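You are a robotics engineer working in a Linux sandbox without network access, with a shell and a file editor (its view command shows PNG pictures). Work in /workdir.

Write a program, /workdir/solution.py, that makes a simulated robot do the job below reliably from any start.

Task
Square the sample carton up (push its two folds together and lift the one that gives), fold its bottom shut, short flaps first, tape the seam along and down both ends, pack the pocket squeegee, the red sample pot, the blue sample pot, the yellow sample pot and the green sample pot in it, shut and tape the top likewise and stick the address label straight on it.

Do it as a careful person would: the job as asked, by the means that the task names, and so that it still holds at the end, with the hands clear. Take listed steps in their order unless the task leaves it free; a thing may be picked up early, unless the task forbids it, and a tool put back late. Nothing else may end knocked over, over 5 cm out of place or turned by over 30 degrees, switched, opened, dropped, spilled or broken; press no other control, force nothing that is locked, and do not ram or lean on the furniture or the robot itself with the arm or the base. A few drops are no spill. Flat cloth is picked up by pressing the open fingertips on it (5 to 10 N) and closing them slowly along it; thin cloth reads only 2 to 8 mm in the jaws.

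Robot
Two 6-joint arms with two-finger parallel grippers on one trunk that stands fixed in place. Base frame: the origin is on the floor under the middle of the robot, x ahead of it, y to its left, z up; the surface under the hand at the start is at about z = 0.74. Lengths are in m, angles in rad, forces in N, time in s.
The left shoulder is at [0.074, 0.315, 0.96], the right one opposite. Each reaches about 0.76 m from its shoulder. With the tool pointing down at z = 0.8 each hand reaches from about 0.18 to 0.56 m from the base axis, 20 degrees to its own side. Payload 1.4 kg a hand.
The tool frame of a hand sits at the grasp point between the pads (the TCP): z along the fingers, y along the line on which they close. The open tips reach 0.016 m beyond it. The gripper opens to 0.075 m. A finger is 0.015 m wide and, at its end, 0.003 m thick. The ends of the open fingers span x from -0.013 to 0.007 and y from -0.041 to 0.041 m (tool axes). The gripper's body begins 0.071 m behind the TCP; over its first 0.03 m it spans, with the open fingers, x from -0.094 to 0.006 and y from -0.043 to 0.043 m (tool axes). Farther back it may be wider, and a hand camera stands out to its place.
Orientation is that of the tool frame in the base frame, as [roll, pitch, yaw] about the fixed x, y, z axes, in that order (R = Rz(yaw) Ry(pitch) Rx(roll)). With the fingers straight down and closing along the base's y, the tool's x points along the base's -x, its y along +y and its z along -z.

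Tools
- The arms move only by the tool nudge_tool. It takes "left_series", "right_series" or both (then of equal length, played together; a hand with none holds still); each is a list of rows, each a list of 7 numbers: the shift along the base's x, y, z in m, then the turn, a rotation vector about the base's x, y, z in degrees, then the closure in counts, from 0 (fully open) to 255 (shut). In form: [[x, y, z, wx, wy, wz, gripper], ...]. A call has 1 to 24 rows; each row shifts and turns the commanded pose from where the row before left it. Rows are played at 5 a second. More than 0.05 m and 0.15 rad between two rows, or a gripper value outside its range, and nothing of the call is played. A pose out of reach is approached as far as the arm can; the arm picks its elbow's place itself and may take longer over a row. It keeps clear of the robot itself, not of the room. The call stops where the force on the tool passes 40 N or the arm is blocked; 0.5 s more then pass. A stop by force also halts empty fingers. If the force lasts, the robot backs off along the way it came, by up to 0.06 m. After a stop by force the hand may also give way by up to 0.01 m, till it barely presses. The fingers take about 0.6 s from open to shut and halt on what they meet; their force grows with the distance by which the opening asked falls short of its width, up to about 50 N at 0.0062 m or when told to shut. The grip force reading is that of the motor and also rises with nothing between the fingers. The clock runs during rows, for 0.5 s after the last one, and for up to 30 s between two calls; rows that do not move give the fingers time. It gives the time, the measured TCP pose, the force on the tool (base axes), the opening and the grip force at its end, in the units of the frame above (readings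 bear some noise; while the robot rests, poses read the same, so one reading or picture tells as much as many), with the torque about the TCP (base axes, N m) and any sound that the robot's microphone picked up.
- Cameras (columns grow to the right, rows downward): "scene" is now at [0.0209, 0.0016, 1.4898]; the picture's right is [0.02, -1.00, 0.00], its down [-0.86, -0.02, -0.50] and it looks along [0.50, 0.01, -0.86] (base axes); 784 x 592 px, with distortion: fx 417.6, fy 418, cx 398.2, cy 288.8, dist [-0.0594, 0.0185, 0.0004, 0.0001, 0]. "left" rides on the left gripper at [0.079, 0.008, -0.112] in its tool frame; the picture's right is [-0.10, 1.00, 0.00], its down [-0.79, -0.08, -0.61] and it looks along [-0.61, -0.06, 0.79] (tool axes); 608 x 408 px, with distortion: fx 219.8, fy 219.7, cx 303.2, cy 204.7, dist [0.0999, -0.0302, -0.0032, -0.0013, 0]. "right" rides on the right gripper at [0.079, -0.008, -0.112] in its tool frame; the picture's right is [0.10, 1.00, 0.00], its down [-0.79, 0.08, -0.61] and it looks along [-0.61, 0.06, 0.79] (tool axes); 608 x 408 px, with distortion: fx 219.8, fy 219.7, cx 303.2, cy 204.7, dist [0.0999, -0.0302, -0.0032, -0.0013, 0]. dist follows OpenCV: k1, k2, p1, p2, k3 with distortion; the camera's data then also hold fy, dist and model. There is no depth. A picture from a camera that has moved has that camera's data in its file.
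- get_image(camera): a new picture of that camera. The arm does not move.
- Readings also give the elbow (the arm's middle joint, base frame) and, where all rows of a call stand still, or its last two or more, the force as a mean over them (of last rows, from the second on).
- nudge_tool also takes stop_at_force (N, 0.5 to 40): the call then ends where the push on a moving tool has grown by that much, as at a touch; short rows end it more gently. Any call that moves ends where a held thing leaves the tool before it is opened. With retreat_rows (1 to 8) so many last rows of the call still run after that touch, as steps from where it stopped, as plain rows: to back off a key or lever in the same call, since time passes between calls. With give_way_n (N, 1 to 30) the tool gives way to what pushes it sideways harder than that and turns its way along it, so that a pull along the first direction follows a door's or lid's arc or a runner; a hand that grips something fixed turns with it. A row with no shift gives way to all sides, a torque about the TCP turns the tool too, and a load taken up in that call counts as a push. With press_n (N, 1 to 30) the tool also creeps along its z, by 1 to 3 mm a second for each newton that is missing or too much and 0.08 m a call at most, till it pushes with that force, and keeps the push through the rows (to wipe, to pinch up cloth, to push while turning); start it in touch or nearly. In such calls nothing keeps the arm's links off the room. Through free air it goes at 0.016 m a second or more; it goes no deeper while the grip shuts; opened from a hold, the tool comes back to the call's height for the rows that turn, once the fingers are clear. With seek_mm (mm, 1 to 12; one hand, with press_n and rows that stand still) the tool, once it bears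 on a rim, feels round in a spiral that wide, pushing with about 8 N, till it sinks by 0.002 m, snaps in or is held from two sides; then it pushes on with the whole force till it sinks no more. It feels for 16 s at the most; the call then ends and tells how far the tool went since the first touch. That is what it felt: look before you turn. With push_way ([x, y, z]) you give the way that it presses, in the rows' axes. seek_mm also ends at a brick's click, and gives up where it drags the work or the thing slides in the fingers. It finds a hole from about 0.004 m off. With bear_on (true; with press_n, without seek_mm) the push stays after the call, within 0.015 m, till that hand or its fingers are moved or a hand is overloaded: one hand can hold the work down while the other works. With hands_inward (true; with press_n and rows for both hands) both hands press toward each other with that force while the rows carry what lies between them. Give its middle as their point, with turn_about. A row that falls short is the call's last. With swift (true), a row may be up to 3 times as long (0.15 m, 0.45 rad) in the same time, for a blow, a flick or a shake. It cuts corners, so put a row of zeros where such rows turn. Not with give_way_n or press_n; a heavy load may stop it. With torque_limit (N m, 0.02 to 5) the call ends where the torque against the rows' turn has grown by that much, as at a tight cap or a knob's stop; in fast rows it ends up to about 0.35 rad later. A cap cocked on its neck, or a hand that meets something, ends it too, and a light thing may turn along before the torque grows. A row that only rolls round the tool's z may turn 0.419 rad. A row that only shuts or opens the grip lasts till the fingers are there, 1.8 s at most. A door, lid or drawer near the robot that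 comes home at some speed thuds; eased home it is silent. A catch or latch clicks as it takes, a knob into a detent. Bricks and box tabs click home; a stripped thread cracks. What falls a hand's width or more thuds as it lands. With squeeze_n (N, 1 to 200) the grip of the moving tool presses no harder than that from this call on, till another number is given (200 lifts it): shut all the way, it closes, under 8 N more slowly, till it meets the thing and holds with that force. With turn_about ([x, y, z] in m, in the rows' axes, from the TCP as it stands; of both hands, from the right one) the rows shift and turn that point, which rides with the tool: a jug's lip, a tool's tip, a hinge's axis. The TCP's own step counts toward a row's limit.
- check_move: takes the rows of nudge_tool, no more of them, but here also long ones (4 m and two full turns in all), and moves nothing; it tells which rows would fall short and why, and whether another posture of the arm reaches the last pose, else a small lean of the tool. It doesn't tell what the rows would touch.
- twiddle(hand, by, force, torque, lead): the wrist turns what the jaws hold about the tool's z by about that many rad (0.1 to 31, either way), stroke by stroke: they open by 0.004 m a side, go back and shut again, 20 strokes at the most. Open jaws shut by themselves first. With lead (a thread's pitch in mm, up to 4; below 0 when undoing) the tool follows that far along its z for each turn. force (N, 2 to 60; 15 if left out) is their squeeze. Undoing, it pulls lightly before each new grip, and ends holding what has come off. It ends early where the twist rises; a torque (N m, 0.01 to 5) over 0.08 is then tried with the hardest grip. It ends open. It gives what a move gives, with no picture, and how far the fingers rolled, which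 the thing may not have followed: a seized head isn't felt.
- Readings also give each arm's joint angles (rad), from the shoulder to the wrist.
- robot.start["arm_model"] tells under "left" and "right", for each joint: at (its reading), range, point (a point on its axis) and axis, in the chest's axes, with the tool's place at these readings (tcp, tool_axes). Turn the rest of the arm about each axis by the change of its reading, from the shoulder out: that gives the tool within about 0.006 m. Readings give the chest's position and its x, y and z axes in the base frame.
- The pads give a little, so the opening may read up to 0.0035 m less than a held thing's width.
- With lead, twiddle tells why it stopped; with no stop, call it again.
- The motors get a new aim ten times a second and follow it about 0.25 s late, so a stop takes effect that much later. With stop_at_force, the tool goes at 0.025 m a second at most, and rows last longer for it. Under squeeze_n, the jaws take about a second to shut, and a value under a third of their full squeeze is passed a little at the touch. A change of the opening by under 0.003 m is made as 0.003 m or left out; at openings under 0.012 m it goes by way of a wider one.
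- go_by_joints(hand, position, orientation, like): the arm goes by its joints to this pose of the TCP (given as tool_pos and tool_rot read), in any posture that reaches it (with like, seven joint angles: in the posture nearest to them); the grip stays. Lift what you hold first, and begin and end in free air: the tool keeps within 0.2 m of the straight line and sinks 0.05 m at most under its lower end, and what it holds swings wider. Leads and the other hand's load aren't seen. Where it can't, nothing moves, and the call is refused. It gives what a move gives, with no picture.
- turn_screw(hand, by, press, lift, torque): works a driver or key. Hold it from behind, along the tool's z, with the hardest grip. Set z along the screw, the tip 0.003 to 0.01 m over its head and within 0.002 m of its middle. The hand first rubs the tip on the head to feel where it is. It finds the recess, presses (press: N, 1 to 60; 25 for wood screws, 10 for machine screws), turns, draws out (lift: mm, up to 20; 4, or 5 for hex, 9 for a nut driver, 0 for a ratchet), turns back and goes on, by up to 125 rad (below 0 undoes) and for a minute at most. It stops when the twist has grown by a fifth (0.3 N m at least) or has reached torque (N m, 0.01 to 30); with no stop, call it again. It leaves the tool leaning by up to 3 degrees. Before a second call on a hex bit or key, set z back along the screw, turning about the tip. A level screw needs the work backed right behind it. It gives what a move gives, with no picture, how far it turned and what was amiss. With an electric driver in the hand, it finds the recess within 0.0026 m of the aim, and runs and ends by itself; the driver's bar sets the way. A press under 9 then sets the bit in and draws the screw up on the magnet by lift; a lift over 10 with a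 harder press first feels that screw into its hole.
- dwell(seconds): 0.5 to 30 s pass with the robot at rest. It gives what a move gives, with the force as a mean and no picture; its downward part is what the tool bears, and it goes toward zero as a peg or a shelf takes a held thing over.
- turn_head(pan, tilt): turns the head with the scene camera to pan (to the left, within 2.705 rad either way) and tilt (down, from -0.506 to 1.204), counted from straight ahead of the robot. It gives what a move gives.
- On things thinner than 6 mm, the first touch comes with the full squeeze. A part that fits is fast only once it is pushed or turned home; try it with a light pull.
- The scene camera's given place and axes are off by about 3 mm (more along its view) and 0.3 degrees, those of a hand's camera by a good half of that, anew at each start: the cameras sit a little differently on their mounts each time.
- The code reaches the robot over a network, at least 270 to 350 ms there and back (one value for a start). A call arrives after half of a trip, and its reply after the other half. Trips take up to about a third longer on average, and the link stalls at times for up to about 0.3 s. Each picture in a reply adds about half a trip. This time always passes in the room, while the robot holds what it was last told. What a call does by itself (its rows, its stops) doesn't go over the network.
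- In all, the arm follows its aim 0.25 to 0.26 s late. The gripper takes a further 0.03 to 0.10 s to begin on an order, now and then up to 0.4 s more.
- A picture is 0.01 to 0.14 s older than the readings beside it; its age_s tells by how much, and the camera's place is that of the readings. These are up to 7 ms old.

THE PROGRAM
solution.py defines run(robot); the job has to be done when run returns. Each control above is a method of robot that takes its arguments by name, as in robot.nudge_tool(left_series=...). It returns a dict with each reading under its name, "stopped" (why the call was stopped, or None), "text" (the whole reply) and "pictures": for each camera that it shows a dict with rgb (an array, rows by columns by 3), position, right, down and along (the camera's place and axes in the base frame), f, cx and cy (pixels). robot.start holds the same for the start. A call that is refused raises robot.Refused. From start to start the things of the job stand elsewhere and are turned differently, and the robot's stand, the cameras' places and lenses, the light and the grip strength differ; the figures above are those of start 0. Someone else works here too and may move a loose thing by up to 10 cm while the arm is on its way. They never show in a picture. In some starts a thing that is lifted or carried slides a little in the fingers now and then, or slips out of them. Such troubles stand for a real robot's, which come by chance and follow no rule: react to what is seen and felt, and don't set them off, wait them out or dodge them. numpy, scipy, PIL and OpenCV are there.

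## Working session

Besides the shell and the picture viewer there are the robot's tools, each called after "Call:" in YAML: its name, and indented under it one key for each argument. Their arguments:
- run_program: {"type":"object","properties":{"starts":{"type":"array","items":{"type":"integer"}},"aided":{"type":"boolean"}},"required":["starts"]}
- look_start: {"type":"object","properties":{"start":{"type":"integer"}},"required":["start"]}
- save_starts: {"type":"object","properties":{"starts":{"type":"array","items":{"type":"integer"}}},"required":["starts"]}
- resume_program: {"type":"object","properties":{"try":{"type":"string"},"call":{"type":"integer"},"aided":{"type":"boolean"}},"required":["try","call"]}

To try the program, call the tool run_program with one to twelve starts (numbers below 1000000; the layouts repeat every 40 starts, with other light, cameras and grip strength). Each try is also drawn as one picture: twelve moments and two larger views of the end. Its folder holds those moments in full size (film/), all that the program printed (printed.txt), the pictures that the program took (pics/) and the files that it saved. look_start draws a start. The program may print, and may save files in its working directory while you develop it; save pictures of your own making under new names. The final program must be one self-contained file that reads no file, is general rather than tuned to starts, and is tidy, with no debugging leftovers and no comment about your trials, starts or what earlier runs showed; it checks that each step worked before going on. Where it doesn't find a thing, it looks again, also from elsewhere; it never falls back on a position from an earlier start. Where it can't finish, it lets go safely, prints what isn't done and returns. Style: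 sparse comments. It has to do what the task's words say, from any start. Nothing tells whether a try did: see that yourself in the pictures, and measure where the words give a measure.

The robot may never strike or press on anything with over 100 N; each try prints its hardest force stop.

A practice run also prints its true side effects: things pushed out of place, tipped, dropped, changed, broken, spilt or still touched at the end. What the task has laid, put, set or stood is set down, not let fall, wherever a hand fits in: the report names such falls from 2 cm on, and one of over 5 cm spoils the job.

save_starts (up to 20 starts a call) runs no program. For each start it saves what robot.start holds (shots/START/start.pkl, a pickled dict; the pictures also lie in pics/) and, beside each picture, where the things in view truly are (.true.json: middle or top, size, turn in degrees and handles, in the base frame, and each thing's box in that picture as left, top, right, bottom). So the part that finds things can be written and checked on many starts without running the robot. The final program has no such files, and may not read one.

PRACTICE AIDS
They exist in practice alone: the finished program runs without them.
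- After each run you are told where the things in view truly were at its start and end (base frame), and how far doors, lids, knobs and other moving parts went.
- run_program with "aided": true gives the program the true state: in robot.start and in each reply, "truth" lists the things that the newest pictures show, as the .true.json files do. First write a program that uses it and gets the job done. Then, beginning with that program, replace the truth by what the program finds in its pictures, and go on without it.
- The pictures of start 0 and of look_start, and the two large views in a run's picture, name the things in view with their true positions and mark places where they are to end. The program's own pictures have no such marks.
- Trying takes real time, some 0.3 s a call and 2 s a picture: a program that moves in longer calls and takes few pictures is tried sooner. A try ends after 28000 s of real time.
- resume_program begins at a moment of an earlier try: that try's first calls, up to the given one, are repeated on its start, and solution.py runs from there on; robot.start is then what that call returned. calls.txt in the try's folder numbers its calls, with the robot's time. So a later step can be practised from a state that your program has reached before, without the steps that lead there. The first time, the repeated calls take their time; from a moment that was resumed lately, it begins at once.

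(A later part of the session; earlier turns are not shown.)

```bash
cd /workdir/dev; cat arms.py poses.py
```

```text
class Trouble(Exception):
    """A step that could not be done."""


def pressing(pose, force=(0, 0, 0), point=None):
    """A pose together with the force that the hand is to exert there at a point."""
    p, R = pose[:2]
    force = np.asarray(force, float)
    return p, R, np.r_[force, cross((p if point is None else point) - p, force)]


def blend(a, b, t):
    return a[0] + t * (b[0] - a[0]), expm(t * logm(b[1] @ a[1].T)) @ a[1], a[2] + t * (b[2] - a[2])


def shifted(pose, d):
    return (pose[0] + d, *pose[1:])


class Calibration:
    """How an arm truly stands: joint zeros, shift and turn of its foot, shift and turn of its camera."""
    SIGMA = np.r_[np.radians([0.6, 0.6, 1.0, 4.0, 3.0, 1.0]), [0.012] * 3, np.radians([0.4, 0.7, 0.3]),
                  [0.0017] * 3, np.radians([0.2] * 3)]

    def __init__(self, hand, x=None):
        self.hand = hand
        self.x = np.zeros(18) if x is None else x
        self.foot = vec(0.06, 0.3 * SIDE[hand], 0.92)
        self.tilt = expm(self.x[9:12])

    def true(self, p, R):
        p, R = chain(self.hand, ik(self.hand, p, R)[0] + self.x[:6])[:2]
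        return self.foot + self.tilt @ (p - self.foot) + self.x[6:9], self.tilt @ R

    def joints(self, p, R):
        q, margin = ik(self.hand, self.foot + self.tilt.T @ (p - self.x[6:9] - self.foot), self.tilt.T @ R)
        q = q - self.x[:6]
        return q, min(np.min(q - Q_MIN), np.min(Q_MAX - q), q[2] - 0.32, margin)

    def read(self, p, R):
        return chain(self.hand, self.joints(p, R)[0])[:2]

    def camera(self, reading, place, axes):
        p, R = self.true(*reading)
        to_true = R @ reading[1].T
        return p + to_true @ (place - reading[0]) + R @ self.x[12:15], R @ expm(self.x[15:18]) @ R.T @ to_true @ axes


class Body:
    """The two arms and the cameras, in true coordinates. Forces are made by bending the soft joints."""
    STIFFNESS = vec(80, 80, 70, 10, 11, 10)

    def __init__(self, robot):
        self.robot = robot
        self.last = robot.start
        self.cal = {h: Calibration(h) for h in SIDE}
        self.grip = {h: 0.0 for h in SIDE}
        self.load = {h: (0.0, np.zeros(3)) for h in SIDE}
        self.head, self.heard = np.zeros(6), ''
        self.sent, self.goal, self.trim = {}, {}, {}
        for h in SIDE:
            self.rebase(h)

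    def rebase(self, h):
        self.sent[h], self.goal[h], self.trim[h] = self.reading(h), pressing(self.pose(h)), np.zeros(6)

    def anchor(self, h):
        """Makes the robot's commanded pose known again; for a hand in free air."""
        p, R = self.reading(h)
        self.call('go_by_joints', hand=h, position=list(p), orientation=list(Rotation.from_matrix(R).as_euler('xyz')),
                  like=self.last[h + '_joint angles'])
        self.rebase(h)
        self.sent[h] = p, R

    def call(self, name, **args):
        reply = getattr(self.robot, name)(**args)
        if 'left_tool_pos' in reply:
            self.last = reply
        self.heard += ' '.join(line for line in reply['text'].split('\n') if 'heard' in line)
        return reply

    def reading(self, h):
        return np.array(self.last[h + '_tool_pos']), Rotation.from_euler('xyz', self.last[h + '_tool_rot']).as_matrix()

    def pose(self, h):
        return self.cal[h].true(*self.reading(h))

    def aim(self, h):
        return self.goal[h][:2]

    def width(self, h):
        return self.last[h + '_gripper_width']

    def opening(self, h):
        return max(self.width(h) * (self.grip[h] == 255), 0.075 * (1 - self.grip[h] / 255))

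    def margin(self, h, pose):
        """How far, in rad, the joints stay from their limits, also when they are bent for a push."""
        q, margin = self.cal[h].joints(*pose[:2])
        if len(pose) > 2 and pose[2].any():
            q = q + self.bend(h, q, pose[2])
            margin = min(margin, np.min(q - Q_MIN) + 0.04, np.min(Q_MAX - q) + 0.04)
        return margin

    def look(self, camera='scene'):
        view = View(self.call('get_image', camera=camera)['pictures'][camera])
        view.name = camera
        view.given = view.p, view.R
        view.hands = {h: (*self.pose(h), self.width(h)) for h in SIDE}
        if camera == 'scene':
            view.p, view.R = view.p + view.R @ self.head[:3], view.R @ expm(self.head[3:])
        else:
            view.reading = self.reading(camera)
            view.p, view.R = self.cal[camera].camera(view.reading, *view.given)
        return view

    def bend(self, h, q, push):
        p, R, points, axes = chain(h, q)
        weight, centre = self.load[h]
        force, moment = push[:3] + weight * Z, push[3:] + cross(R @ centre, weight * Z)
        return (axes * (np.cross(p - points, force) + moment)).sum(1) / self.STIFFNESS

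    def command(self, h, pose):
        """The pose to ask for, so that the arm gets to this one under its load and its push."""
        q = self.cal[h].joints(*pose[:2])[0]
        q = q + self.bend(h, q, pose[2]) + self.trim[h]
        return chain(h, np.clip(q, Q_MIN + vec(0.06, 0.06, 0.27, 0.06, 0.06, 0.06), Q_MAX - 0.06))[:2]

    def move(self, left=None, right=None, step=0.04, turn=0.12, rest=0, **options):
        """Takes each hand through its poses; lists of equal length are played in step."""
        ways = {h: w if isinstance(w, list) else [w] for h, w in (('left', left), ('right', right)) if w is not None}
        legs = max(len(w) for w in ways.values())
        ways = {h: [self.goal[h]] + [s if len(s) > 2 else pressing(s) for s in w + [w[-1]] * (legs - len(w))]
                for h, w in ways.items()}
        stations = {h: [] for h in ways}
        for i in range(legs):
            n = 1
            for h, w in ways.items():
                (p0, R0), (p1, R1) = (stations[h] or [self.sent[h]])[-1], self.command(h, w[i + 1])
                n = max(n, int(np.ceil(max(np.linalg.norm(p1 - p0) / step, np.linalg.norm(logm(R1 @ R0.T)) / turn) - 0.01)))
            for h, w in ways.items():
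                stations[h] += [self.command(h, blend(w[i], w[i + 1], (k + 1) / n)) for k in range(n)]
        for h, w in ways.items():
            stations[h] += [stations[h][-1]] * rest
            self.goal[h] = w[-1]
        return self.play(stations, **options)

    def through(self, stations, **options):
        return self.move(**{h: [s[h] for s in stations] for h in stations[0]}, **options)

    def wait(self, seconds):
        count = int(np.ceil(seconds / 30))
        for _ in range(count):
            self.call('dwell', seconds=max(0.5, seconds / count))

    def play(self, stations, **options):
        total = len(next(iter(stations.values())))
        size = int(np.ceil(total / np.ceil(total / 24)))
        for first in range(0, total, size):
            series = {}
            for h, way in stations.items():
                rows, (p, R) = [], self.sent[h]
                for p1, R1 in way[first:first + size]:
                    d, w = p1 - p, logm(R1 @ R.T)
                    cut = min(1.0, 0.049 / (np.linalg.norm(d) + 1e-9), 0.148 / (np.linalg.norm(w) + 1e-9))
                    rows.append([round(float(v), 6) for v in (*(d * cut), *np.degrees(w * cut), self.grip[h])])
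                    p, R = p + d * cut, expm(w * cut) @ R
                series[h + '_series'] = rows
                self.sent[h] = p, R
            reply = self.call('nudge_tool', **series, **options)
            if reply['stopped'] or 'hand out of reach' in reply['text']:
                for h in stations:
                    self.rebase(h)
                return False
        return True

    def settle(self, *hands, tries=2, within=0.0015):
        """Trims the command until the readings meet the goal; for hands that touch nothing."""
        for _ in range(tries):
            off = {}
            for h in hands:
                (p, R), (p1, R1) = self.aim(h), self.pose(h)
                if np.linalg.norm(p - p1) > within or np.linalg.norm(logm(R @ R1.T)) > 10 * within:
                    error = self.cal[h].joints(p, R)[0] - self.cal[h].joints(p1, R1)[0]
                    self.trim[h] = self.trim[h] + np.clip(error, -0.5 / self.STIFFNESS - 0.01, 0.5 / self.STIFFNESS + 0.01)
                    off[h] = self.goal[h]
            if not off:
                return
            self.move(**off)

    def correct(self, h, limit, yielding):
        """Bends the joints further by what they lag; a yielding hand may lag along its push."""
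        (p, R, push), now = self.goal[h], self.pose(h)
        if yielding and np.linalg.norm(push[:3]) > 0.1:
            n = unit(push[:3])
            lever = np.cross(push[:3], push[3:]) / (push[:3] @ push[:3])
            p = p + n * (n @ (now[0] + now[1] @ R.T @ lever - p - lever))
        q = self.cal[h].joints(p, R)[0]
        trim = self.trim[h] + 0.8 * (q - self.cal[h].joints(*now)[0])
        self.trim[h] = trim * min(1.0, limit / (np.linalg.norm(self.extra(h, trim)) + 1e-9))

    def extra(self, h, trim=None):
        """The force at the TCP that a trim of the joints amounts to."""
        p, _, points, axes = chain(h, self.cal[h].joints(*self.aim(h))[0])
        weight = 1 / np.sqrt(self.STIFFNESS)
        torque = self.STIFFNESS * (self.trim[h] if trim is None else trim)
        return np.linalg.lstsq(np.cross(axes, p - points) * weight[:, None], torque * weight, rcond=None)[0]

    def follow(self, poses, limit=15, yielding=(), **options):
        """Goes through poses (by hand) one at a time and makes up for the lag after each."""
        for pose in poses:
            if not self.move(**pose, **options):
                return False
            for h in pose:
                self.correct(h, limit, h in yielding)
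        return True

    def relax(self, *hands):
        for h in hands:
            self.trim[h] = np.zeros(6)

    def let_up(self, *hands):
        """Takes the push off the hands where they stand."""
        self.relax(*hands)
        self.move(**{h: self.pose(h) for h in hands}, step=0.012)

    def jaws(self, rows=4, left=None, right=None, **options):
        """Sets the openings, in m."""
        hands = {h: w for h, w in (('left', left), ('right', right)) if w is not None}
        for h, w in hands.items():
            self.grip[h] = float(np.clip(round(255 * (1 - w / 0.075)), 0, 255))
        return self.play({h: [self.sent[h]] * rows for h in hands}, **options)


FORWARD = {0: 0.126, 90: 0.0785, 180: 0.0528}
ROLLER, ROLLER_RADIUS = vec(0.139, -0.049, 0), 0.012
HUB, GUN_HEIGHT = vec(0.036, 0.009, 0), 0.029
GRIP_AT, GRIP = vec(-0.055, -0.017, -0.006), rot(Y, -15) @ DOWN @ rot(Z, 180)
GUN_BEADS = np.r_[beads((-0.143, -0.017, 0), (-0.03, -0.017, 0), 0.016, 7), [(0.128, -0.04, 0, 0.027), (0.09, -0.02, 0, 0.027)],
                  np.c_[HUB + ring_edges(0.03)[:, 0], np.full(8, 0.029)]]
RIM = Shape([((s * 0.083, 0, 0.006), (0.003, 0.125, 0.006)) for s in (-1, 1)] + [((0, s * 0.123, 0.006), (0.085, 0.003, 0.006)) for s in (-1, 1)])
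WELL = Shape([((s * 0.1245, 0, 0.09), (0.02, 0.115, 0.09)) for s in (-1, 1)] + [((0, s * 0.0945, 0.09), (0.145, 0.02, 0.09)) for s in (-1, 1)])
POT_BEADS = np.c_[np.concatenate([ring_edges(0.024).reshape(-1, 3)[::3] + z * Z for z in (0.007, 0.043)]), np.full(32, 0.003)]
SQUEEGEE_BEADS = np.concatenate([beads((-0.042, y, z), (0.042, y, z), 0.003, 7) for y in (-0.024, 0, 0.024) for z in (0.007, 0.023)])


def held_by(pose, balls):
    """Balls in the axes of a tool."""
    return np.c_[(balls[:, :3] - pose[0]) @ pose[1], balls[:, 3]]


def outline(roll, x):
    points = Carton(roll).points(np.array([x], float))[0][:, ::5].reshape(-1, 3)[::2]
    return np.c_[points, np.full(len(points), 0.004)]


def axes_of(x, height=0.0):
    """The carton's middle at a height over the table, its long axis (to the right) and its short one (away)."""
    o, C = standing_at(x)
    return o + height * Z, C[:, 0], C[:, 1]


def leaning(toward, deg, camera):
    """Tool axes for fingers that point down while the hand leans toward a level direction."""
    a = np.radians(deg)
    return frame(-unit(toward) * np.sin(a) - Z * np.cos(a), camera)


def touch(point, R, force=(0, 0, 0), tip=TIP):
    return pressing((point - R @ tip, R), force, point)


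def homeward(h, point):
    return vec(0.06 - point[0], 0.3 * SIDE[h] - point[1], 0)


def dragging(x, force=0.0, height=0.0):
    """Both closed hands on the flat carton, leaning sideways, where the fingertips grip best."""
    o, u, _ = axes_of(x, 0.012 + height)
    points = {h: o - 0.1 * SIDE[h] * u for h in SIDE}
    return {h: touch(p, leaning(homeward(h, p), np.interp(np.linalg.norm(homeward(h, p)), (0.25, 0.65), (15, 48)), SIDE[h] * cross(homeward(h, p), Z)), -force * Z)
            for h, p in points.items()}


def tube(x, along, across, height):
    """A point given from the middle of the wall on which the carton lies."""
    o, u, w = axes_of(x, height)
    return o + (along - 0.075 * np.cos(np.radians(x[3]))) * u + across * w


def backstop(x, lean, height=-0.003, gap=0.0):
    """The closed left hand on the table against the left fold."""
    _, u, w = axes_of(x)
    return touch(tube(x, -0.107 - gap, -0.015, height), leaning(-u, lean, -w))


def scooping(x, along, height, opening, slope=40):
    """The right hand's lower fingertip at the flat carton's right fold."""
    _, u, w = axes_of(x)
    R = leaning(u, 90 - slope, -w)
    return touch(tube(x, along, -0.032, height), R, tip=TIP - np.sign(R[2, 1]) * (opening / 2 + 0.003) * Y)


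def squeezing(x, length):
    """The lifted right fold between the open fingers, at that distance from the left fold."""
    along, height = vec(-0.105, 0) + length * rot(Z, 20)[:2, 0] - 0.087 * rot(Z, 35)[:2, 0]
    return scooping(x, along, height, 0.075, 35)


def shearing(x, angle, force=0.0, gap=0.0):
    """Upright closed fingers that push the right fold toward the left one, with the walls at that angle."""
    _, u, w = axes_of(x)
    a = np.radians(angle)
    fold = tube(x, 0.105 + 0.152 * np.cos(a), -0.025, 0.004 + 0.152 * np.sin(a))
    inward = unit(tube(x, -0.105, -0.025, 0) - fold)
    point = fold - gap * inward
    return pressing((point + 0.009 * u - min(0.016, fold[2] - TABLE - 0.02) * Z, frame(-Z, -w)), force * inward, point)


def on_tube(x, angle, down=0.0, over=0.0, height=0.0):
    """The closed right hand on the upper wall, pushing down the side walls, which stand at that angle, and across them."""
    _, u, w = axes_of(x)
    up = rot(w, -angle) @ u
    return touch(tube(x, 0.065, -0.01, 0.005 + height) + 0.152 * up, leaning(u, 38, -w), over * cross(up, w) - down * up)


def clamp(x, height, pitch, force=0.0, gap=0.0):
    """Both closed hands on the middles of the end walls."""
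    c, u, w = axes_of(x, height)
    return {h: touch(c - SIDE[h] * (HALF_L + gap) * u, rot(u, pitch) @ leaning(-SIDE[h] * u, 42, -w), force * SIDE[h] * u) for h in SIDE}


def on_short_flap(h, rim, angle, moment=0.0):
    c, u, w = rim
    n, a = -SIDE[h] * u, np.radians(angle)
    out, lever = n * np.cos(a) + Z * np.sin(a), np.interp(angle, (80, 135), (0.06, 0.042))
    point = c + HALF_L * n + lever * (Z * np.cos(a) - n * np.sin(a)) + 0.003 * out - 0.032 * w
    return touch(point, leaning(n, np.interp(angle, (0, 90, 135), (35, 28, 16)), -w), -moment / lever * out)


def on_flap_root(rim, down=0.0, away=0.0, height=0.0):
    """The right hand on the folded short flap at its end, near the crease."""
    c, u, w = rim
    lean = unit(u - 0.6 * w)
    return touch(c + 0.086 * u - 0.028 * w + height * Z, leaning(lean, 40, cross(lean, Z)), away * w - down * Z)


def on_long_flap(h, rim, angle, force=0.0):
    """The left hand on the far long flap, or the right one on the near."""
    c, u, w = rim
    n, a = SIDE[h] * w, np.radians(angle)
    out, up = n * np.cos(a) + Z * np.sin(a), Z * np.cos(a) - n * np.sin(a)
    point = c + 0.004 * Z + HALF_W * n + 0.056 * up + 0.003 * out
    if h == 'left':
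        return touch(point + 0.015 * u, leaning(0.3 * n - u, 50, -n), -force * out, vec(0.006, 0, 0.016))
    return touch(point + 0.035 * u, leaning(n, 50, -u), -force * (out + 0.5 * np.cos(a) * up))


def on_seam(top, force=0.0, height=0.0):
    """The open left hand with a finger on each long flap."""
    c, u, _ = top
    return touch(c - 0.04 * u + height * Z, leaning(-u, 45, -u), -force * Z, vec(0.007, 0, 0.016))


def on_corner(top, force=0.0, height=0.0):
    c, u, w = top
    return touch(c - 0.07 * u + 0.054 * w + height * Z, leaning(w - u, 58, rot(Z, 187) @ u), -force * Z, vec(0.004, 0, 0.016))


def rolling(top, along, height, lean, force=(0, 0, 0)):
    """The gun nose down with its roller there, to lay tape from the right end to the left."""
    c, u, w = top
    point, G = c + along * u + height * Z, rot(w, -lean) @ np.column_stack([-Z, u, -w])
    return pressing((point + G @ (GRIP_AT - ROLLER), G @ GRIP), force, point)


def on_handle(x, turn=0.0, grip=GRIP):
    o, G = standing_at(x)
    return o + G @ GRIP_AT + GUN_HEIGHT * Z, rot(Z, turn) @ G @ grip


def pinching(point, along, dip, turn):
    """The right hand on the near end of a label that runs that way."""
    across = cross(Z, along)
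    return touch(point, rot(across, dip) @ rot(Z, turn) @ frame(along, across))


def laying(middle, along, height, turn):
    """The hand with the label, whose far end lies in its place."""
    return pinching(middle + (0.057 - np.sqrt(0.1 ** 2 - min(height, 0.064) ** 2)) * along + height * Z, along, 25, turn)


def on_label(h, middle, u, along, force=0.0, height=0.0):
    n = -SIDE[h] * u
    return touch(middle + along * n + height * Z, leaning(n, 45, n), -force * Z, vec(0.007, 0, 0.016))
```

```bash
cd /workdir/dev; cat see.py
```

```text
TABLE = 0.74
PARK = {h: (vec(0.27, 0.52 * SIDE[h], 0.99), rot(Z, 35 * SIDE[h]) @ rot(Y, -25) @ DOWN) for h in SIDE}


def box_corners(lo, hi):
    return np.array([[x, y, z] for x in (lo[0], hi[0]) for y in (lo[1], hi[1]) for z in (lo[2], hi[2])])


def hand_hulls(width):
    """Convex pieces that cover a hand, in tool axes."""
    w = width / 2
    hulls = [box_corners((-0.094, -0.05, -0.11), (0.008, 0.05, -0.069))]
    for s in (-1, 1):
        hulls.append(np.r_[box_corners((-0.013, s * w, 0.016), (0.007, s * (w + 0.004), 0.016)),
                           box_corners((-0.06, s * w, -0.085), (0.008, s * (w + 0.034), -0.06))])
    return hulls


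def robot_mask(view, hands=None):
    """Where the robot may stand in front of the table."""
    mask = np.zeros((view.h, view.w), np.uint8)
    ball = box_corners((-1, -1, -1), (1, 1, 1)) * 0.6
    ball = np.r_[ball, np.eye(3), -np.eye(3)]
    solids = [box_corners((-0.1, -0.42, 0.85), (0.165, 0.42, 0.895))]
    for h, (p, R, width) in view.hands.items():
        if hands is not None and h not in hands:
            continue
        solids += [p + c @ R.T for c in hand_hulls(width)]
        if h != view.name:
            P = chain(h, ik(h, p, R)[0])[2]
            links = [(P[0], P[1], 0.055), (P[1], P[2], 0.055), (P[2], P[3], 0.055), (P[3], P[4], 0.055),
                     (P[4], p + R @ vec(-0.044, 0, -0.1), 0.04),
                     (p + R @ vec(-0.02, 0, -0.13), p + R @ vec(0.085, 0, -0.122), 0.028)]
            solids += [np.r_[a + r * ball, b + r * ball] for a, b, r in links]
    for pts in solids:
        i, j = np.triu_indices(len(pts), 1)
        pts = np.concatenate([pts[i] + t * (pts[j] - pts[i]) for t in np.linspace(0, 1, 7)])
        c = (pts - view.p) @ view.R
        pts = pts[c[:, 2] > 0.45 * np.linalg.norm(c, axis=1)]
        if len(pts) > 2:
            cv2.fillConvexPoly(mask, cv2.convexHull(view.project(pts).astype(np.int32)), 1)
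    mask = cv2.dilate(mask, np.ones((7, 7), np.uint8))
    mask[:3] = mask[-3:] = 1
    mask[:, :3] = mask[:, -3:] = 1
    return mask


def brightness(view):
    return cv2.GaussianBlur(np.log(view.rgb.astype(np.float32).mean(2) + 20), (0, 0), 0.8)


def along_edges(edges, spacing):
    points, tangents = [], []
    for a, b in edges:
        n = max(2, int(np.linalg.norm(b - a) / spacing))
        points += [a + t * (b - a) for t in (np.arange(n) + 0.5) / n]
        tangents += [unit(b - a)] * n
    return np.array(points), np.array(tangents)


def flat_outline():
    """Outline of the flat carton about the middle of its lower long wall, anticlockwise."""
    a, b = 0.1228, 0.1268
    lines = [(-0.1, -a, 0.042, -a), (0.049, -b, 0.25, -b), (0.25, b, 0.049, b), (0.042, a, -0.1, a),
             (0.2513, -b, 0.2513, -0.055), (0.2553, -0.045, 0.2553, 0.045), (0.2513, 0.055, 0.2513, b),
             (-0.1013, a, -0.1013, 0.052), (-0.1053, 0.045, -0.1053, -0.045), (-0.1013, -0.052, -0.1013, -a)]

    def point(u, v):
        return vec(u, v, min(0.013, 0.0075 + (u + 0.105) * 0.035))
    return along_edges([(point(*l[:2]), point(*l[2:])) for l in lines], 0.008)


def on_table(x):
    return vec(x[0], x[1], TABLE), _rz(x[2])


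def bright_edges(view, light, mask, points, inward, reach):
    """For each model point the strongest rise in brightness nearby, across its edge."""
    px = view.project(points)
    t = view.project(points + 0.002 * np.cross(inward, Z)) - px
    normal = np.c_[-t[:, 1], t[:, 0]] / (np.linalg.norm(t, axis=1)[:, None] + 1e-9)
    normal *= np.sign((normal * (view.project(points + 0.002 * inward) - px)).sum(1))[:, None]
    s = np.arange(-reach, reach + 0.1, 0.25)
    line = px[:, None] + normal[:, None] * s[None, :, None]
    where = [line[..., 1], line[..., 0]]
    hidden = map_coordinates(mask, where, order=0, cval=1) > 0
    rise = np.gradient(map_coordinates(light, where, order=1, mode='nearest'), axis=1) * 4 * ~hidden
    k = rise.argmax(1)
    seen = ~hidden[:, len(s) // 2] & ((points - view.p) @ view.R[:, 2] > 0.03)
    return line[np.arange(len(px)), k], normal, seen & (rise.max(1) > 0.03) & (k > 0) & (k < len(s) - 1), seen


def find_flat(view):
    """Place and turn of the flat carton in a picture from the head, and how well it fits (0 to 1)."""
    points, tangents = flat_outline()
    inward = np.cross(Z, tangents)
    light, mask, cell = brightness(view), robot_mask(view), 0.003
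    xs, ys = np.arange(-0.05, 0.95, cell), np.arange(-0.7, 0.7, cell)
    grid = np.stack([*np.meshgrid(xs, ys, indexing='ij'), np.full((len(xs), len(ys)), TABLE + 0.012)], -1)
    top = cv2.GaussianBlur(view.sample(grid, light), (0, 0), 1.0)
    free = view.sample(grid, 1.0 - mask.astype(np.float32)) > 0.99
    gx, gy = [g * free for g in np.gradient(top)]
    i0, i1, j0, j1 = 85, 235, 120, 345
    best = (-1e9,)
    for yaw in np.radians(np.arange(-150, -29, 1.5)):
        R = _rz(yaw)
        score = np.zeros((i1 - i0, j1 - j0), np.float32)
        for (di, dj), n in zip(np.round((points[::2] @ R.T)[:, :2] / cell).astype(int).clip(-85, 95), inward[::2] @ R.T):
            part = np.s_[i0 + di:i1 + di, j0 + dj:j1 + dj]
            score += np.clip(gx[part] * n[0] + gy[part] * n[1], -0.02, 0.06)
        i, j = np.unravel_index(score.argmax(), score.shape)
        best = max(best, (score[i, j], xs[i0 + i], ys[j0 + j], yaw))
    x = np.array(best[1:])
    for reach in (4, 3, 2):
        o, R = on_table(x)
        target, normal, ok, seen = bright_edges(view, light, mask, o + points @ R.T, inward @ R.T, reach)

        def error(x):
            o, R = on_table(x)
            return ((view.project(o + points[ok] @ R.T) - target[ok]) * normal[ok]).sum(1)
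        if ok.sum() < 20:
            return x, 0.0
        x = least_squares(error, x, loss='cauchy', f_scale=0.7).x
    return x, (abs(error(x)) < 1.5).sum() / len(points)


def survey_poses(body, h, flat, count, seed):
    """Varied postures from which the hand's camera sees most of the flat carton."""
    o, R = on_table(flat)
    middle = o + R @ vec(0.075, 0, 0.01)
    rng, found = np.random.default_rng(seed), []
    for _ in range(3000):
        R = rot(Z, -SIDE[h] * rng.uniform(-20, 120)) @ rot(X, rng.uniform(-40, 40)) @ rot(Y, rng.uniform(-40, 25)) @ DOWN
        eye = middle - R @ unit(vec(-0.22, 0, 1)) * rng.uniform(0.29, 0.36)
        p = eye - R @ vec(0.079, 0, -0.112)
        q, margin = body.cal[h].joints(p, R)
        if margin > 0.25 and 0.88 < p[2] < 1.02 and eye[2] > 0.97 and 0.24 < p[0] < middle[0] + 0.04:
            found.append((q, (p, R)))
    chosen = [min(found, key=lambda f: np.linalg.norm(f[0][3:] - vec(1.0, PI / 2, 0)))]
    while len(chosen) < count:
        chosen.append(max(found, key=lambda f: min(np.linalg.norm(f[0] - c[0]) for c in chosen)))
    way = chosen[:1]
    rest = chosen[1:]
    while rest:
        way.append(rest.pop(int(np.argmin([np.linalg.norm(c[0] - way[-1][0]) for c in rest]))))
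    return [pose for _, pose in way]


class Survey:
    """Fits both arms and the head's camera to pictures of the flat carton."""

    def __init__(self, body, view, flat):
        self.body, self.shots = body, []
        self.points, tangents = flat_outline()
        self.inward = np.cross(Z, tangents)
        self.x = np.r_[flat, np.zeros(42)]
        self.sigma = np.r_[1.0, 1.0, 1.0, 0.003, 0.003, 0.005, np.radians([0.25] * 3), Calibration.SIGMA, Calibration.SIGMA]
        self.prior = self.x.copy()
        self.add(view)

    @staticmethod
    def part(h):
        return np.s_[9:27] if h == 'left' else np.s_[27:45]

    def place(self, view, x):
        if view.name == 'scene':
            p, R = view.given
            view.p, view.R = p + R @ x[3:6], R @ expm(x[6:9])
        else:
            view.p, view.R = Calibration(view.name, x[self.part(view.name)]).camera(view.reading, *view.given)

    def error(self, shot, x):
        view, target, normal, ok = shot
        self.place(view, x)
        o, R = on_table(x)
        return ((view.project(o + self.points[ok] @ R.T) - target[ok]) * normal[ok]).sum(1)

    def solve(self, shots, free, scale):
        def full(y):
            x = self.x.copy()
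            x[free] = y
            return x

        def errors(y):
            x = full(y)
            e = np.concatenate([self.error(s, x) for s in shots]) / scale
            return np.r_[0.5 * np.sign(e) * np.sqrt(np.log1p(e * e)), ((x - self.prior) / self.sigma)[free]]
        return full(least_squares(errors, self.x[free], x_scale=self.sigma[free].clip(0, 0.05), max_nfev=12).x)

    def match(self, view, light, mask, x, reach):
        self.place(view, x)
        o, R = on_table(x)
        *found, seen = bright_edges(view, light, mask, o + self.points @ R.T, self.inward @ R.T, reach)
        return (view, *found), seen.sum()

    def add(self, view):
        light, mask = brightness(view), robot_mask(view)
        if view.name == 'scene':
            for reach in (5, 3, 2):
                shot = self.match(view, light, mask, self.x, reach)[0]
                self.x = self.solve(self.shots + [shot], np.s_[:9], 1.0)
            self.shots.append(shot)
            return True
        known = [s for s in self.shots if s[0].name == view.name]
        free, before, best = self.part(view.name), self.x, (0.6, None, None)
        for reaches in ((8, 5, 3, 2), (28, 18, 12, 8, 5, 3, 2), (16, 12, 8, 5, 3, 2)):
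            self.x = before
            for reach in reaches:
                shot, seen = self.match(view, light, mask, self.x, reach)
                self.x = self.solve(known + [shot], free, max(1.0, reach / 4))
            share = (abs(self.error(shot, self.x)) < 1.5).sum() / max(seen, 60)
            if share > best[0]:
                best = share, self.x, shot
            if share > 0.9:
                break
        self.x = before
        if best[1] is None:
            return False
        self.x = best[1]
        self.shots.append(best[2])
        self.apply()
        return True

    def apply(self):
        for h in SIDE:
            self.body.cal[h] = Calibration(h, self.x[self.part(h)].copy())
            self.body.goal[h] = pressing(self.body.cal[h].true(*self.body.sent[h]))
        self.body.head = self.x[3:9].copy()

    def finish(self):
        self.x = self.solve(self.shots, np.s_[:], 1.0)
        self.apply()
        return self.x[:3].copy()


def swing(body, **goals):
    """Moves through free air, evenly in the joints."""
    ways = {}
    for h, goal in goals.items():
        q0, q1 = (body.cal[h].joints(*pose[:2])[0] for pose in (body.aim(h), goal))
        body.trim[h] = np.zeros(6)
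        ways[h] = q0, q1
    n = max(int(np.ceil(np.abs(q1 - q0).max() / 0.095)) for q0, q1 in ways.values()) + 1
    return body.move(**{h: [body.cal[h].true(*chain(h, q0 + (q1 - q0) * (k + 1) / n)[:2]) for k in range(n)]
                        for h, (q0, q1) in ways.items()}, step=0.049, turn=0.148)
```

```bash
cd /workdir/dev; cat find.py room.py
```

```text
POTS = {'red': 2, 'blue': 221, 'yellow': 52, 'green': 135}
HALF_L, HALF_W, FLAP = 0.107, 0.0765, 0.075
MIDDLE = {0: 0.0785, 90: 0.126, 180: 0.0785, 270: 0.0528}


def turns(axis, deg):
    return Rotation.from_rotvec(np.radians(np.reshape(deg, (-1, 1))) * axis).as_matrix()


def box_edges(half, least=0.02):
    steps, edges = np.linspace(-0.85, 0.85, 6), []
    for k in np.flatnonzero(2 * vec(*half) > least):
        for a, b in ((-1, -1), (-1, 1), (1, -1), (1, 1)):
            edges.append(np.roll(np.c_[steps, np.full(6, a), np.full(6, b)], k, axis=1) * half)
    return np.array(edges)


def ring_edges(radius):
    a = np.linspace(0, 2 * PI, 48, endpoint=False).reshape(8, 6)
    return radius * np.stack([np.cos(a), np.sin(a), 0 * a], -1)


class Shape:
    """Boxes, upright drums and level rings that stand on the table at x, y and a turn in degrees."""

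    def __init__(self, boxes=(), drums=(), rings=()):
        self.centres = np.array([part[0] for part in (*boxes, *drums, *rings)], float)
        self.solids = [(vec(*half), 0.0) for _, half in boxes] + [(vec(r, r, h), r) for _, r, h in drums]
        self.edges = [box_edges(half) for _, half in boxes] + [np.zeros((0, 6, 3))] * len(drums) + [ring_edges(r) for _, r in rings]

    def local(self, x):
        return np.broadcast_to(self.centres, (len(x), *self.centres.shape)), np.broadcast_to(np.eye(3), (len(x), len(self.centres), 3, 3))

    def varied(self, x, changes):
        return x + changes

    def parts(self, x):
        (p, R), turn = self.local(x), turns(Z, x[:, 2])
        return np.c_[x[:, :2], np.full(len(x), TABLE)][:, None] + p @ turn.transpose(0, 2, 1), turn[:, None] @ R

    def blocks(self, x):
        p, R = self.parts(np.array([x], float))
        return [(p[0, i], R[0, i], *solid) for i, solid in enumerate(self.solids)]

    def points(self, x, chosen=None):
        p, R = self.parts(x)
        local = np.concatenate(self.edges)
        part = np.concatenate([np.full(len(e), i) for i, e in enumerate(self.edges)])
        if chosen is not None:
            local, part = local[chosen], part[chosen]
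        return p[:, part, None] + local @ R[:, part].transpose(0, 1, 3, 2)


class Carton(Shape):
    """The carton rolled forward by 0 (top flaps away), 90 (bottom up), 180 or 270 degrees (top up).
    After x, y and turn come the angle of its walls and the folds of the near, right, far and left flap at its open end."""

    def __init__(self, roll):
        self.roll = roll
        self.solids = [(vec(*half), 0.0) for w, h, f in 2 * [(0.105, 0.0505, 0.1005), (0.075, 0.0465, 0.071)]
                       for half in ((w, h, 0.002), (f, FLAP / 2, 0.002), (f, FLAP / 2, 0.002))]
        self.edges = [box_edges(half) for half, _ in self.solids]

    def varied(self, x, changes):
        """The upper wall of the lying tube, which shows best, stays put while the others lean."""
        y = x + changes
        if not self.roll:
            y[:, :2] += 0.075 * (np.cos(np.radians(x[..., 3])) - np.cos(np.radians(y[:, 3])))[:, None] * turns(Z, y[:, 2])[:, :2, 0]
        return y

    def local(self, x):
        n, shear = len(x), x[:, 3]
        p, R, corner = [], [], np.zeros((n, 3))
        for i in range(4):
            wall = turns(-Y, i // 2 * 180 + i % 2 * shear)
            w, h, _ = self.solids[3 * i][0]
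            middle = corner + wall @ vec(w, 0, -0.0017)
            corner = corner + wall @ vec(2 * w, 0, 0)
            p.append(middle), R.append(wall)
            for end in (-1, 1):
                shut = end == -1 and self.roll > 90
                fold = np.full(n, 90.0) if shut else x[:, 4 + (i if self.roll < 270 else (2 - i) % 4)] * ((end == -1) == (self.roll <= 90))
                flap = wall @ turns(X, end * fold)
                p.append(middle + wall @ vec(0, end * h, 0) + flap @ vec(0, end * FLAP / 2, 0)), R.append(flap)
        p, R = np.stack(p, 1), np.stack(R, 1)
        p = p - p[:, ::3].mean(1, keepdims=True)
        roll = rot(-X, self.roll)
        height = MIDDLE[self.roll] if self.roll else 0.0037 + 0.075 * np.sin(np.radians(shear))[:, None, None]
        return p @ roll.T + height * Z, roll @ R


MOUTH = Carton(0)
MOUTH.edges = [e[(e[:, :, 1] < -0.036).all(1) & (i % 3 == 1)] for i, e in enumerate(MOUTH.edges)]
POT = Shape(drums=[((0, 0, 0.025), 0.027, 0.0208)], rings=[((0, 0, 0.046), 0.027)])
SQUEEGEE = Shape([((0, 0.011, 0.015), (0.045, 0.016, 0.011)), ((0, -0.016, 0.015), (0.045, 0.011, 0.003))])
TRAY = Shape([((0, 0, 0.011), (0.085, 0.125, 0.001))])
FEEDER = Shape([((0, 0.026, 0.037), (0.06, 0.059, 0.037)), ((0, 0, 0.075), (0.038, 0.057, 0.0003))])
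GUN = Shape([((-0.092, -0.017, 0.027), (0.062, 0.012, 0.014))], [((0.036, 0.009, 0.027), 0.053, 0.0265), ((0.128, -0.04, 0.027), 0.026, 0.0265)],
            [((0.036, 0.009, 0.055), 0.037), ((0.036, 0.009, 0.054), 0.053)])


def in_sight(view, points, blocks):
    seen = (points - view.p) @ view.R[:, 2] > 0.03
    for centre, R, half, rounding in blocks:
        start, d = (points - centre) @ R, (view.p - points) @ R + 1e-9
        t = np.stack([(s * np.maximum(half - 0.0004 - vec(0.2, 0.2, 0) * rounding, 1e-4) - start) / d for s in (-1, 1)])
        seen &= (t.min(0).max(-1) > t.max(0).min(-1)) | (t.max(0).min(-1) < 0)
    return seen


def slopes(view, blur):
    """Gradients of the colours, relative to the brightness around, and none where the robot stands."""
    if not hasattr(view, 'free'):
        view.free, view.slopes = 1 - robot_mask(view).astype(np.float32), {}
    if blur not in view.slopes:
        picture = view.rgb.astype(np.float32)
        scale = blur * view.free / (cv2.GaussianBlur(picture.mean(2), (0, 0), 3 * blur + 2) + 20)
        smooth = cv2.GaussianBlur(picture, (0, 0), blur)
        view.slopes[blur] = [g * scale[..., None] for g in np.gradient(smooth, axis=(1, 0))]
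    return view.slopes[blur]


def edge_strength(view, points, seen, blur):
    px = view.project(points).astype(np.float32)
    t = np.gradient(px, axis=-2)
    t *= seen[..., None] / (np.linalg.norm(t, axis=-1, keepdims=True) + 1e-6)
    flat = px.reshape(len(px), -1, 2)
    gx, gy = (cv2.remap(g, flat, None, cv2.INTER_LINEAR).reshape(*px.shape[:-1], 3) for g in slopes(view, blur))
    return np.linalg.norm((gx * t[..., 1:] - gy * t[..., :1]).sum(-2), axis=-1) / np.maximum(seen.sum(-1), 1)


def fit(view, shape, guess, span, others=(), count=1200):
    """The shape's numbers within span of the guess that best explain the picture's edges, and the share found."""
    rng, best, span = np.random.default_rng(0), vec(*guess), vec(*span)
    x = shape.varied(best, span * rng.uniform(-1, 1, (count, len(span))))
    spread = span * 1.5 / count ** (1 / max(3, np.count_nonzero(span)))
    for _ in range(9):
        points = shape.points(best[None])[0]
        seen = in_sight(view, points, shape.blocks(best) + list(others))
        chosen = seen.sum(1) > 2
        if not chosen.any():
            return best, 0.0
        px = view.project(points[chosen])
        pixels = np.linalg.norm(view.project(shape.points(best[None] + spread * (np.arange(len(span)) < 3), chosen)[0]) - px, axis=-1).mean()
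        blur = min((0.8, 1.3, 2.0, 3.0, 4.5), key=lambda b: abs(b - 0.6 * pixels))
        weight = seen[chosen].mean(1) * np.sqrt(np.linalg.norm(px[:, 0] - px[:, -1], axis=1))
        strength = np.concatenate([edge_strength(view, shape.points(part, chosen), seen[chosen], blur) for part in np.array_split(x, len(x) // 1200 + 1)])
        order = np.argsort(-(np.log1p(strength / 0.05) @ weight))
        best, found = x[order[0]], np.tanh(strength[order[0]] / 0.05)
        changed = (rng.random((400, len(span))) < 0.7) & (np.arange(400) % 20 > 0)[:, None]
        x = shape.varied(np.repeat(x[order[:20]], 20, axis=0), spread * rng.normal(size=changed.shape) * changed)
        spread = spread * 0.68
    free = view.sample(shape.points(best[None], chosen)[0], view.free).mean(1)
    return best, float(found @ weight / max(free @ weight, 0.5 * weight.sum()))


def top_view(view, z, cell=0.002):
    """Points of a level plane, with the hue, saturation and value seen there."""
    grid = np.stack(np.meshgrid(np.arange(0.1, 0.9, cell), np.arange(-0.85, 0.7, cell), [z], indexing='ij'), -1)[:, :, 0]
    slopes(view, 1.3)
    colour = view.sample(grid, cv2.GaussianBlur(view.rgb, (0, 0), 0.8) * view.free[..., None] / 255)
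    colour *= ((grid - view.p) @ view.R[:, 2] > 0.45 * np.linalg.norm(grid - view.p, axis=-1))[..., None]
    return (grid, *cv2.split(cv2.cvtColor(colour, cv2.COLOR_RGB2HSV)))


def patches(grid, mask, least):
    """The points of each connected patch of at least that many cells, the largest first."""
    count, label, stats, _ = cv2.connectedComponentsWithStats(cv2.morphologyEx(mask.astype(np.uint8), cv2.MORPH_OPEN, np.ones((3, 3))))
    return [grid[label == i][:, :2] for i in np.argsort(-stats[:, 4]) if i and stats[i, 4] >= least]


def near_hue(hue, middle, within):
    return abs((hue - middle + 180) % 360 - 180) < within


def heading(d):
    return np.degrees(np.arctan2(d[1], d[0]))


def long_way(points):
    return np.linalg.eigh(np.cov(points.T))[1][:, 1]


def surest(fits, least):
    x, share = max(fits, key=lambda f: f[1], default=(None, 0))
    return x if share > least else None


def find_pot(view, colour, avoid=lambda p: False):
    grid, hue, sat, val = top_view(view, TABLE + 0.046)
    if colour == 'yellow':
        mask = near_hue(hue, 54, 12) & (sat > np.where(val > 0.93, 0.2, 0.42))
    else:
        mask = near_hue(hue, POTS[colour], 12 if colour == 'red' else 24) & (sat > np.where(val > 0.85, 0.13, 0.28))
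    mask &= (val > 0.2) & (grid[..., 1] > -0.22)
    lid, fits = mask | (val > 0.96), []
    for patch in patches(grid, mask, 90):
        if np.ptp(patch @ long_way(patch)) < 0.11 and not avoid(patch.mean(0)):
            x, share = fit(view, POT, (*patch.mean(0), 0), (0.034, 0.034, 0), count=600)
            away = np.linalg.norm(grid[..., :2] - x[:2], axis=-1)
            fits.append((x, share * lid[away < 0.024].mean() ** 2 * min(1.0, mask[away < 0.045].sum() / 150)))
    return surest(fits, 0.55)


def find_squeegee(view, pots=(), avoid=lambda p: False):
    grid, hue, sat, val = top_view(view, TABLE + 0.018)
    mask = near_hue(hue, 48, 13) & (sat > 0.36) & (val > 0.35) & (grid[..., 1] > -0.22)
    others, fits = [b for x in pots for b in POT.blocks(x)], []
    for level in (0.36, 0.5, 0.62):
        for patch in patches(grid, mask & (sat > level), 200):
            d = long_way(patch)
            length, width = np.ptp(patch @ d), np.ptp(patch @ vec(-d[1], d[0]))
            if 0.06 < length < 0.11 and width < 0.6 * length and not avoid(patch.mean(0)):
                for s in (-1, 1):
                    x, share = fit(view, SQUEEGEE, (*patch.mean(0) + 0.014 * s * vec(-d[1], d[0]), heading(s * d)), (0.014, 0.014, 9), others, 500)
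                    wood, blade = (cv2.cvtColor(view.sample(c + np.linspace(-0.03, 0.03, 7)[None, :, None] * R[:, 0] + half[2] * Z) / np.float32(255), cv2.COLOR_RGB2HSV)[0].mean(0)
                                   for c, R, half, _ in SQUEEGEE.blocks(x))
                    if blade[1] > wood[1] + 0.08 and wood[2] > 0.7 * blade[2] and near_hue(wood[0], 40, 22):
                        fits.append((x, share))
    return surest(fits, 0.5)


def find_label(view):
    grid, hue, sat, val = top_view(view, TABLE + 0.075)
    ground = cv2.morphologyEx(val, cv2.MORPH_OPEN, np.ones((61, 61)))
    mask = cv2.morphologyEx(((sat < 0.2) & (val > 1.7 * ground + 0.1)).astype(np.uint8), cv2.MORPH_CLOSE, np.ones((7, 7)))
    fits = []
    for patch in patches(grid, mask * (grid[..., 1] < -0.2), 1100):
        middle, size, turn = cv2.minAreaRect(patch.astype(np.float32))
        if 0.06 < min(size) < 0.09 and 0.085 < max(size) < 0.13:
            fits.append(fit(view, FEEDER, (*middle, (turn + 90 * (size[0] > size[1])) % 180 - 180), (0.012, 0.012, 6), count=500))
    return surest(fits, 0.6)


def find_gun(view):
    grid, hue, sat, val = top_view(view, TABLE + 0.04)
    red = patches(grid, near_hue(hue, 2, 12) & (sat > 0.45) & (val > 0.1) & (grid[..., 1] < -0.2), 250)
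    fits = []
    for handle in red:
        d = long_way(handle)
        for hub in red:
            way = hub.mean(0) - handle.mean(0)
            if np.ptp(handle @ d) > 0.08 and 0.09 < abs(way @ d) < 0.18 and np.ptp(hub @ long_way(hub)) < 0.095:
                yaw = heading(d * np.sign(way @ d))
                guess = 0.5 * (hub.mean(0) + handle.mean(0)) + (rot(Z, yaw) @ vec(0.028, 0.004, 0))[:2]
                fits.append(fit(view, GUN, (*guess, yaw), (0.025, 0.025, 10)))
    return surest(fits, 0.6)


def find_tray(view, squeegee, pots):
    middle, turn = np.mean([x[:2] for x in (squeegee, *pots)], axis=0), squeegee[2]
    others = [b for x in pots for b in POT.blocks(x)]
    return surest([fit(view, TRAY, (*middle, turn), (0.035, 0.035, 12), others)], 0.4)


def find_poster(view):
    """The two ends of the poster's foot."""
    grid, hue, sat, val = top_view(view, TABLE + 0.004)
    pale = cv2.morphologyEx(((sat < 0.2) & (val > 0.27)).astype(np.uint8), cv2.MORPH_CLOSE, np.ones((5, 5)))
    found = patches(grid, pale * (grid[..., 0] > 0.45) * (abs(grid[..., 1] + 0.13) < 0.37), 4000)
    if not found:
        return None
    foot = np.array([found[0][found[0][:, 1] == y].min(0) for y in np.unique(found[0][:, 1])])
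    lines = [np.polyfit(foot[[i, i + 30], 1], foot[[i, i + 30], 0], 1) for i in range(len(foot) - 30)]
    on = max((abs(np.polyval(l, foot[:, 1]) - foot[:, 0]) < 0.004 for l in lines if abs(l[0]) < 0.6), key=np.sum, default=np.zeros(1))
    if on.sum() < 90:
        return None
    ends = foot[on, 1][[0, -1]]
    return np.c_[np.polyval(np.polyfit(foot[on, 1], foot[on, 0], 1), ends), ends]


def find_table_edge(view):
    """The least x at which the table is seen to be."""
    grid, hue, sat, val = top_view(view, TABLE)
    wood = (near_hue(hue, 30, 14) & (sat > 0.22))[:, abs(grid[0, :, 1]) < 0.35]
    share = wood.sum(1) / np.maximum((val > 0)[:, abs(grid[0, :, 1]) < 0.35].sum(1), 60)
    return grid[np.argmax(np.convolve(share > 0.55, np.ones(12), 'valid') == 12), 0, 0]


def beads(a, b, radius, count):
    return np.c_[np.linspace(a, b, count), np.full(count, radius)]


def finger_beads():
    z = np.linspace(0.0145, -0.068, 9)
    thick = np.interp(z, (-0.05, -0.012, 0.016), (0.022, 0.006, 0.003))
    back = np.interp(z, (-0.068, -0.038, -0.009, 0.016), (-0.075, -0.056, -0.033, -0.013))
    return np.concatenate([beads((0.007 - t / 2, t / 2, z), (x + t / 2, t / 2, z), t / 2, 4) for z, t, x in zip(z, thick, back)])


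FINGER = finger_beads()
PALM = np.concatenate([beads((-0.009, y, -0.086), (-0.079, y, -0.086), 0.016, 4) for y in (-0.028, 0, 0.028)] + [
    beads((-0.044, 0, -0.115), (-0.044, 0, -0.166), 0.032, 3), beads((-0.01, 0, -0.135), (0.07, 0, -0.122), 0.007, 6), [(0.083, 0, -0.117, 0.019)]])
LINKS = np.array([(0, t, 1 - t, 0) for t in (0, 0.5)] + [(1 - t, t, 0, 0) for t in np.linspace(0, 0.9, 8)] + [(0, 0, 1 - t, t) for t in (0.5, 1)])
NOTHING = np.zeros((0, 4))
TIP = vec(-0.003, 0, 0.016)


def carried(balls, p, R):
    return np.c_[p + balls[:, :3] @ R.T, balls[:, 3]]


def arm_beads(h, pose, width=0.0, load=NOTHING):
    """Balls (x, y, z, radius) that cover the load and the fingers, and those that cover the rest of the arm."""
    finger = FINGER + vec(0, width / 2, 0, 0)
    _, _, P, axes = chain(h, ik(h, *pose[:2])[0])
    links = np.c_[LINKS @ (P[2], P[3], P[4], P[4] + 0.075 * SIDE[h] * axes[4]), np.full(len(LINKS), 0.04)]
    return carried(np.r_[load, finger, finger * vec(1, -1, 1, 1)], *pose[:2]), np.r_[carried(PALM, *pose[:2]), links]


class Blocks:
    """Boxes (middle, axes, half sizes, rounding about their z) to keep clear of."""

    def __init__(self, blocks):
        self.middle, self.R, self.half, self.rounding = map(np.array, zip(*blocks))

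    def clearance(self, balls):
        d, r = abs((balls[:, :3] - self.middle[:, None]) @ self.R) - self.half[:, None], self.rounding[:, None]

        def outside(a, b):
            return np.hypot(np.maximum(a, 0), np.maximum(b, 0)) + np.minimum(np.maximum(a, b), 0)
        return (outside(outside(d[..., 0] + r, d[..., 1] + r) - r, d[..., 2]) - balls[:, 3]).min()


def between(a, b):
    return (cdist(a[:, :3], b[:, :3]) - a[:, None, 3] - b[None, :, 3]).min()


def standing_at(x):
    return vec(x[0], x[1], TABLE), rot(Z, x[2])


class Room:
    """What stands where, and how the arms get about in between."""

    def __init__(self, body):
        self.body, self.things, self.known, self.edge = body, {}, {}, 0.0
        self.held = {h: NOTHING for h in SIDE}
        self.fixed = [(vec(0.02, 0, 0.872), np.eye(3), vec(0.155, 0.43, 0.03), 0.0), (vec(0, 0, 1.2), np.eye(3), vec(0.05, 0.05, 0.32), 0.05)]

    def add_poster(self, ends):
        u = unit(vec(*ends[1] - ends[0], 0))
        R = frame(rot(u, 15) @ Z, u)
        self.fixed.append((vec(*ends.mean(0), TABLE) + R @ vec(0, -0.02, 0.14), R, vec(max(np.linalg.norm(ends[1] - ends[0]) / 2, 0.21), 0.02, 0.145), 0.0))

    def solids(self, skip=()):
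        for name, (shape, x) in self.things.items():
            if self.known.get(name, (None,))[0] is not x:
                self.known[name] = x, shape.blocks(x)
        return [block for name in self.things if name not in skip for block in self.known[name][1]]

    def blocks(self, skip=()):
        return self.fixed + self.solids(skip)

    def judge(self, h, skip=(), width=0.0, load=NOTHING, more=(), apart=False):
        """A function that tells how much room, in m, a pose leaves; 0.1 rad to a joint's limit counts as 0.01 m."""
        blocks = Blocks(self.blocks(skip) + list(more))
        other = OTHER[h]
        beside = np.concatenate(arm_beads(other, self.body.pose(other), self.body.width(other), self.held[other]))

        def room(pose):
            tips, arm = arm_beads(h, pose, width, load)
            balls = np.r_[tips, arm]
            return min(0.1 * self.body.margin(h, pose), blocks.clearance(balls), (arm[:, 2] - arm[:, 3]).min() - TABLE,
                       between(balls, beside) if apart else 1.0)
        return room

    def spare(self, stations, widths=(0.0, 0.0), loads=(NOTHING, NOTHING)):
        """The least room that the left and the right hand have, beside the carton, at these stations."""
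        blocks, least = Blocks(self.blocks(['carton'])), 1.0
        for station in stations:
            arms = []
            for h, pose in station.items():
                tips, arm = arm_beads(h, pose, widths[h == 'right'], loads[h == 'right'])
                arms.append(np.r_[tips, arm])
                least = min(least, 0.1 * self.body.margin(h, pose), blocks.clearance(arms[-1]), (arm[:, 2] - arm[:, 3]).min() - TABLE)
            if len(arms) == 2:
                least = min(least, between(*arms) + 0.004)
        return least

    def route(self, h, goal):
        """Poses through free air to the goal, straight in the joints or by a detour."""
        cal, width = self.body.cal[h], max(self.body.width(h), self.body.opening(h))
        room = self.judge(h, width=width, load=self.held[h], apart=True, more=[(vec(0.6, 0, TABLE - 0.1), np.eye(3), vec(1, 1, 0.1), 0.0)])
        ends = self.body.aim(h), goal
        q0, q1 = (np.clip(cal.joints(*pose[:2])[0], Q_MIN + 0.07, Q_MAX - 0.07) for pose in ends)
        tight = [room(pose) for pose in ends]
        rng, detours = np.random.default_rng(0), []
        for _ in range(150):
            shares = np.sort(rng.uniform(0, 1, rng.integers(1, 3))).round(rng.integers(0, 2))
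            raised = vec(0, -0.25, -0.1, 0.1, 0, 0) + vec(0.25, 0.2, 0.25, 0.35, 0.25, 0.2) * rng.normal(size=(len(shares), 6))
            detours.append([q0, *np.clip(q0 + shares[:, None] * (q1 - q0) + raised * rng.uniform(0.3, 1.5), Q_MIN + vec(0.25, 0.25, 0.6, 0.25, 0.25, 0.25), Q_MAX - 0.25), q1])
        best = -1.0, None
        for way in [[q0, q1]] + sorted(detours, key=lambda w: np.linalg.norm(np.diff(w, axis=0), axis=1).sum()):
            stations = np.concatenate([np.linspace(a, b, int(abs(b - a).max() / 0.085) + 2)[1:] for a, b in zip(way, way[1:])])
            worst = 1.0
            for q in rng.permutation(stations):
                need = min(0.015, *(t + 0.02 * np.linalg.norm(q - e) for t, e in zip(tight, (q0, q1))))
                worst = min(worst, room(cal.true(*chain(h, q)[:2])) - need)
                if worst < best[0]:
                    break
            if worst > best[0]:
                best = worst, stations
            if worst > -0.003:
                break
        return [cal.true(*chain(h, q)[:2]) for q in best[1][:-1]] + [goal], best[0]

    def travel(self, **goals):
        """Takes the hands through free air, together if their ways stay apart."""
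        self.body.relax(*goals)
        ways = {h: self.route(h, goal) for h, goal in goals.items()}
        if len(ways) == 2:
            n = max(len(way) for way, _ in ways.values())
            even = {h: way + way[-1:] * (n - len(way)) for h, (way, _) in ways.items()}
            gaps = [between(*(np.concatenate(arm_beads(h, even[h][k], self.body.width(h), self.held[h])) for h in SIDE)) for k in range(n)]
            if min(gaps) > min(0.03, gaps[0] - 0.003, gaps[-1] - 0.003) and min(spare for _, spare in ways.values()) > -0.01:
                return self.arrive(even)
            for h in sorted(ways, key=lambda h: -ways[h][1]):
                self.travel(**{h: goals[h]})
        else:
            self.arrive({h: way for h, (way, _) in ways.items()})

    def arrive(self, ways):
        for attempt in range(3):
            if self.body.move(**ways, step=0.049, turn=0.148):
                return
            for h in ways:
                self.body.anchor(h)
            ways = {h: self.route(h, way[-1])[0] for h, way in ways.items()}
        raise Trouble('an arm is blocked')


def climb(worth, start, scale, rounds=150, enough=np.inf):
    """The numbers near start that are worth the most."""
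    rng, best = np.random.default_rng(0), vec(*start)
    most = worth(best)
    for size in np.geomspace(1.0, 0.06, rounds):
        if most > enough:
            break
        trial = best + size * vec(*scale) * rng.normal(size=len(best)) * (rng.random(len(best)) < 0.75)
        value = worth(trial)
        if value > most:
            best, most = trial, value
    return best


def eased(room, pose, pivot, shift=0.0, enough=0.012):
    """The pose, turned about a point of the tool and shifted sideways as little as gives it enough room."""
    point = pose[0] + pose[1] @ pivot

    def bent(d):
        R = expm(0.15 * d[:3]) @ pose[1]
        return point + shift * vec(d[3], d[4], 0) - R @ pivot, R
    return bent(climb(lambda d: min(room(bent(d)), enough) - 0.0006 * np.linalg.norm(d), np.zeros(5), np.ones(5), 130, enough - 1e-4))


def way_up(room, pose, height, pivot=TIP, step=0.028):
    """Poses that lead up from this one, bent as far as the reach and the things around ask."""
    way, count = [pose[:2]], int(np.ceil(height / step))
    for k in range(count):
        way.append(eased(room, shifted(way[-1], height / count * Z), pivot, 0.005, min(0.014, room(pose) + 0.003 * (k + 1))))
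    return way
```

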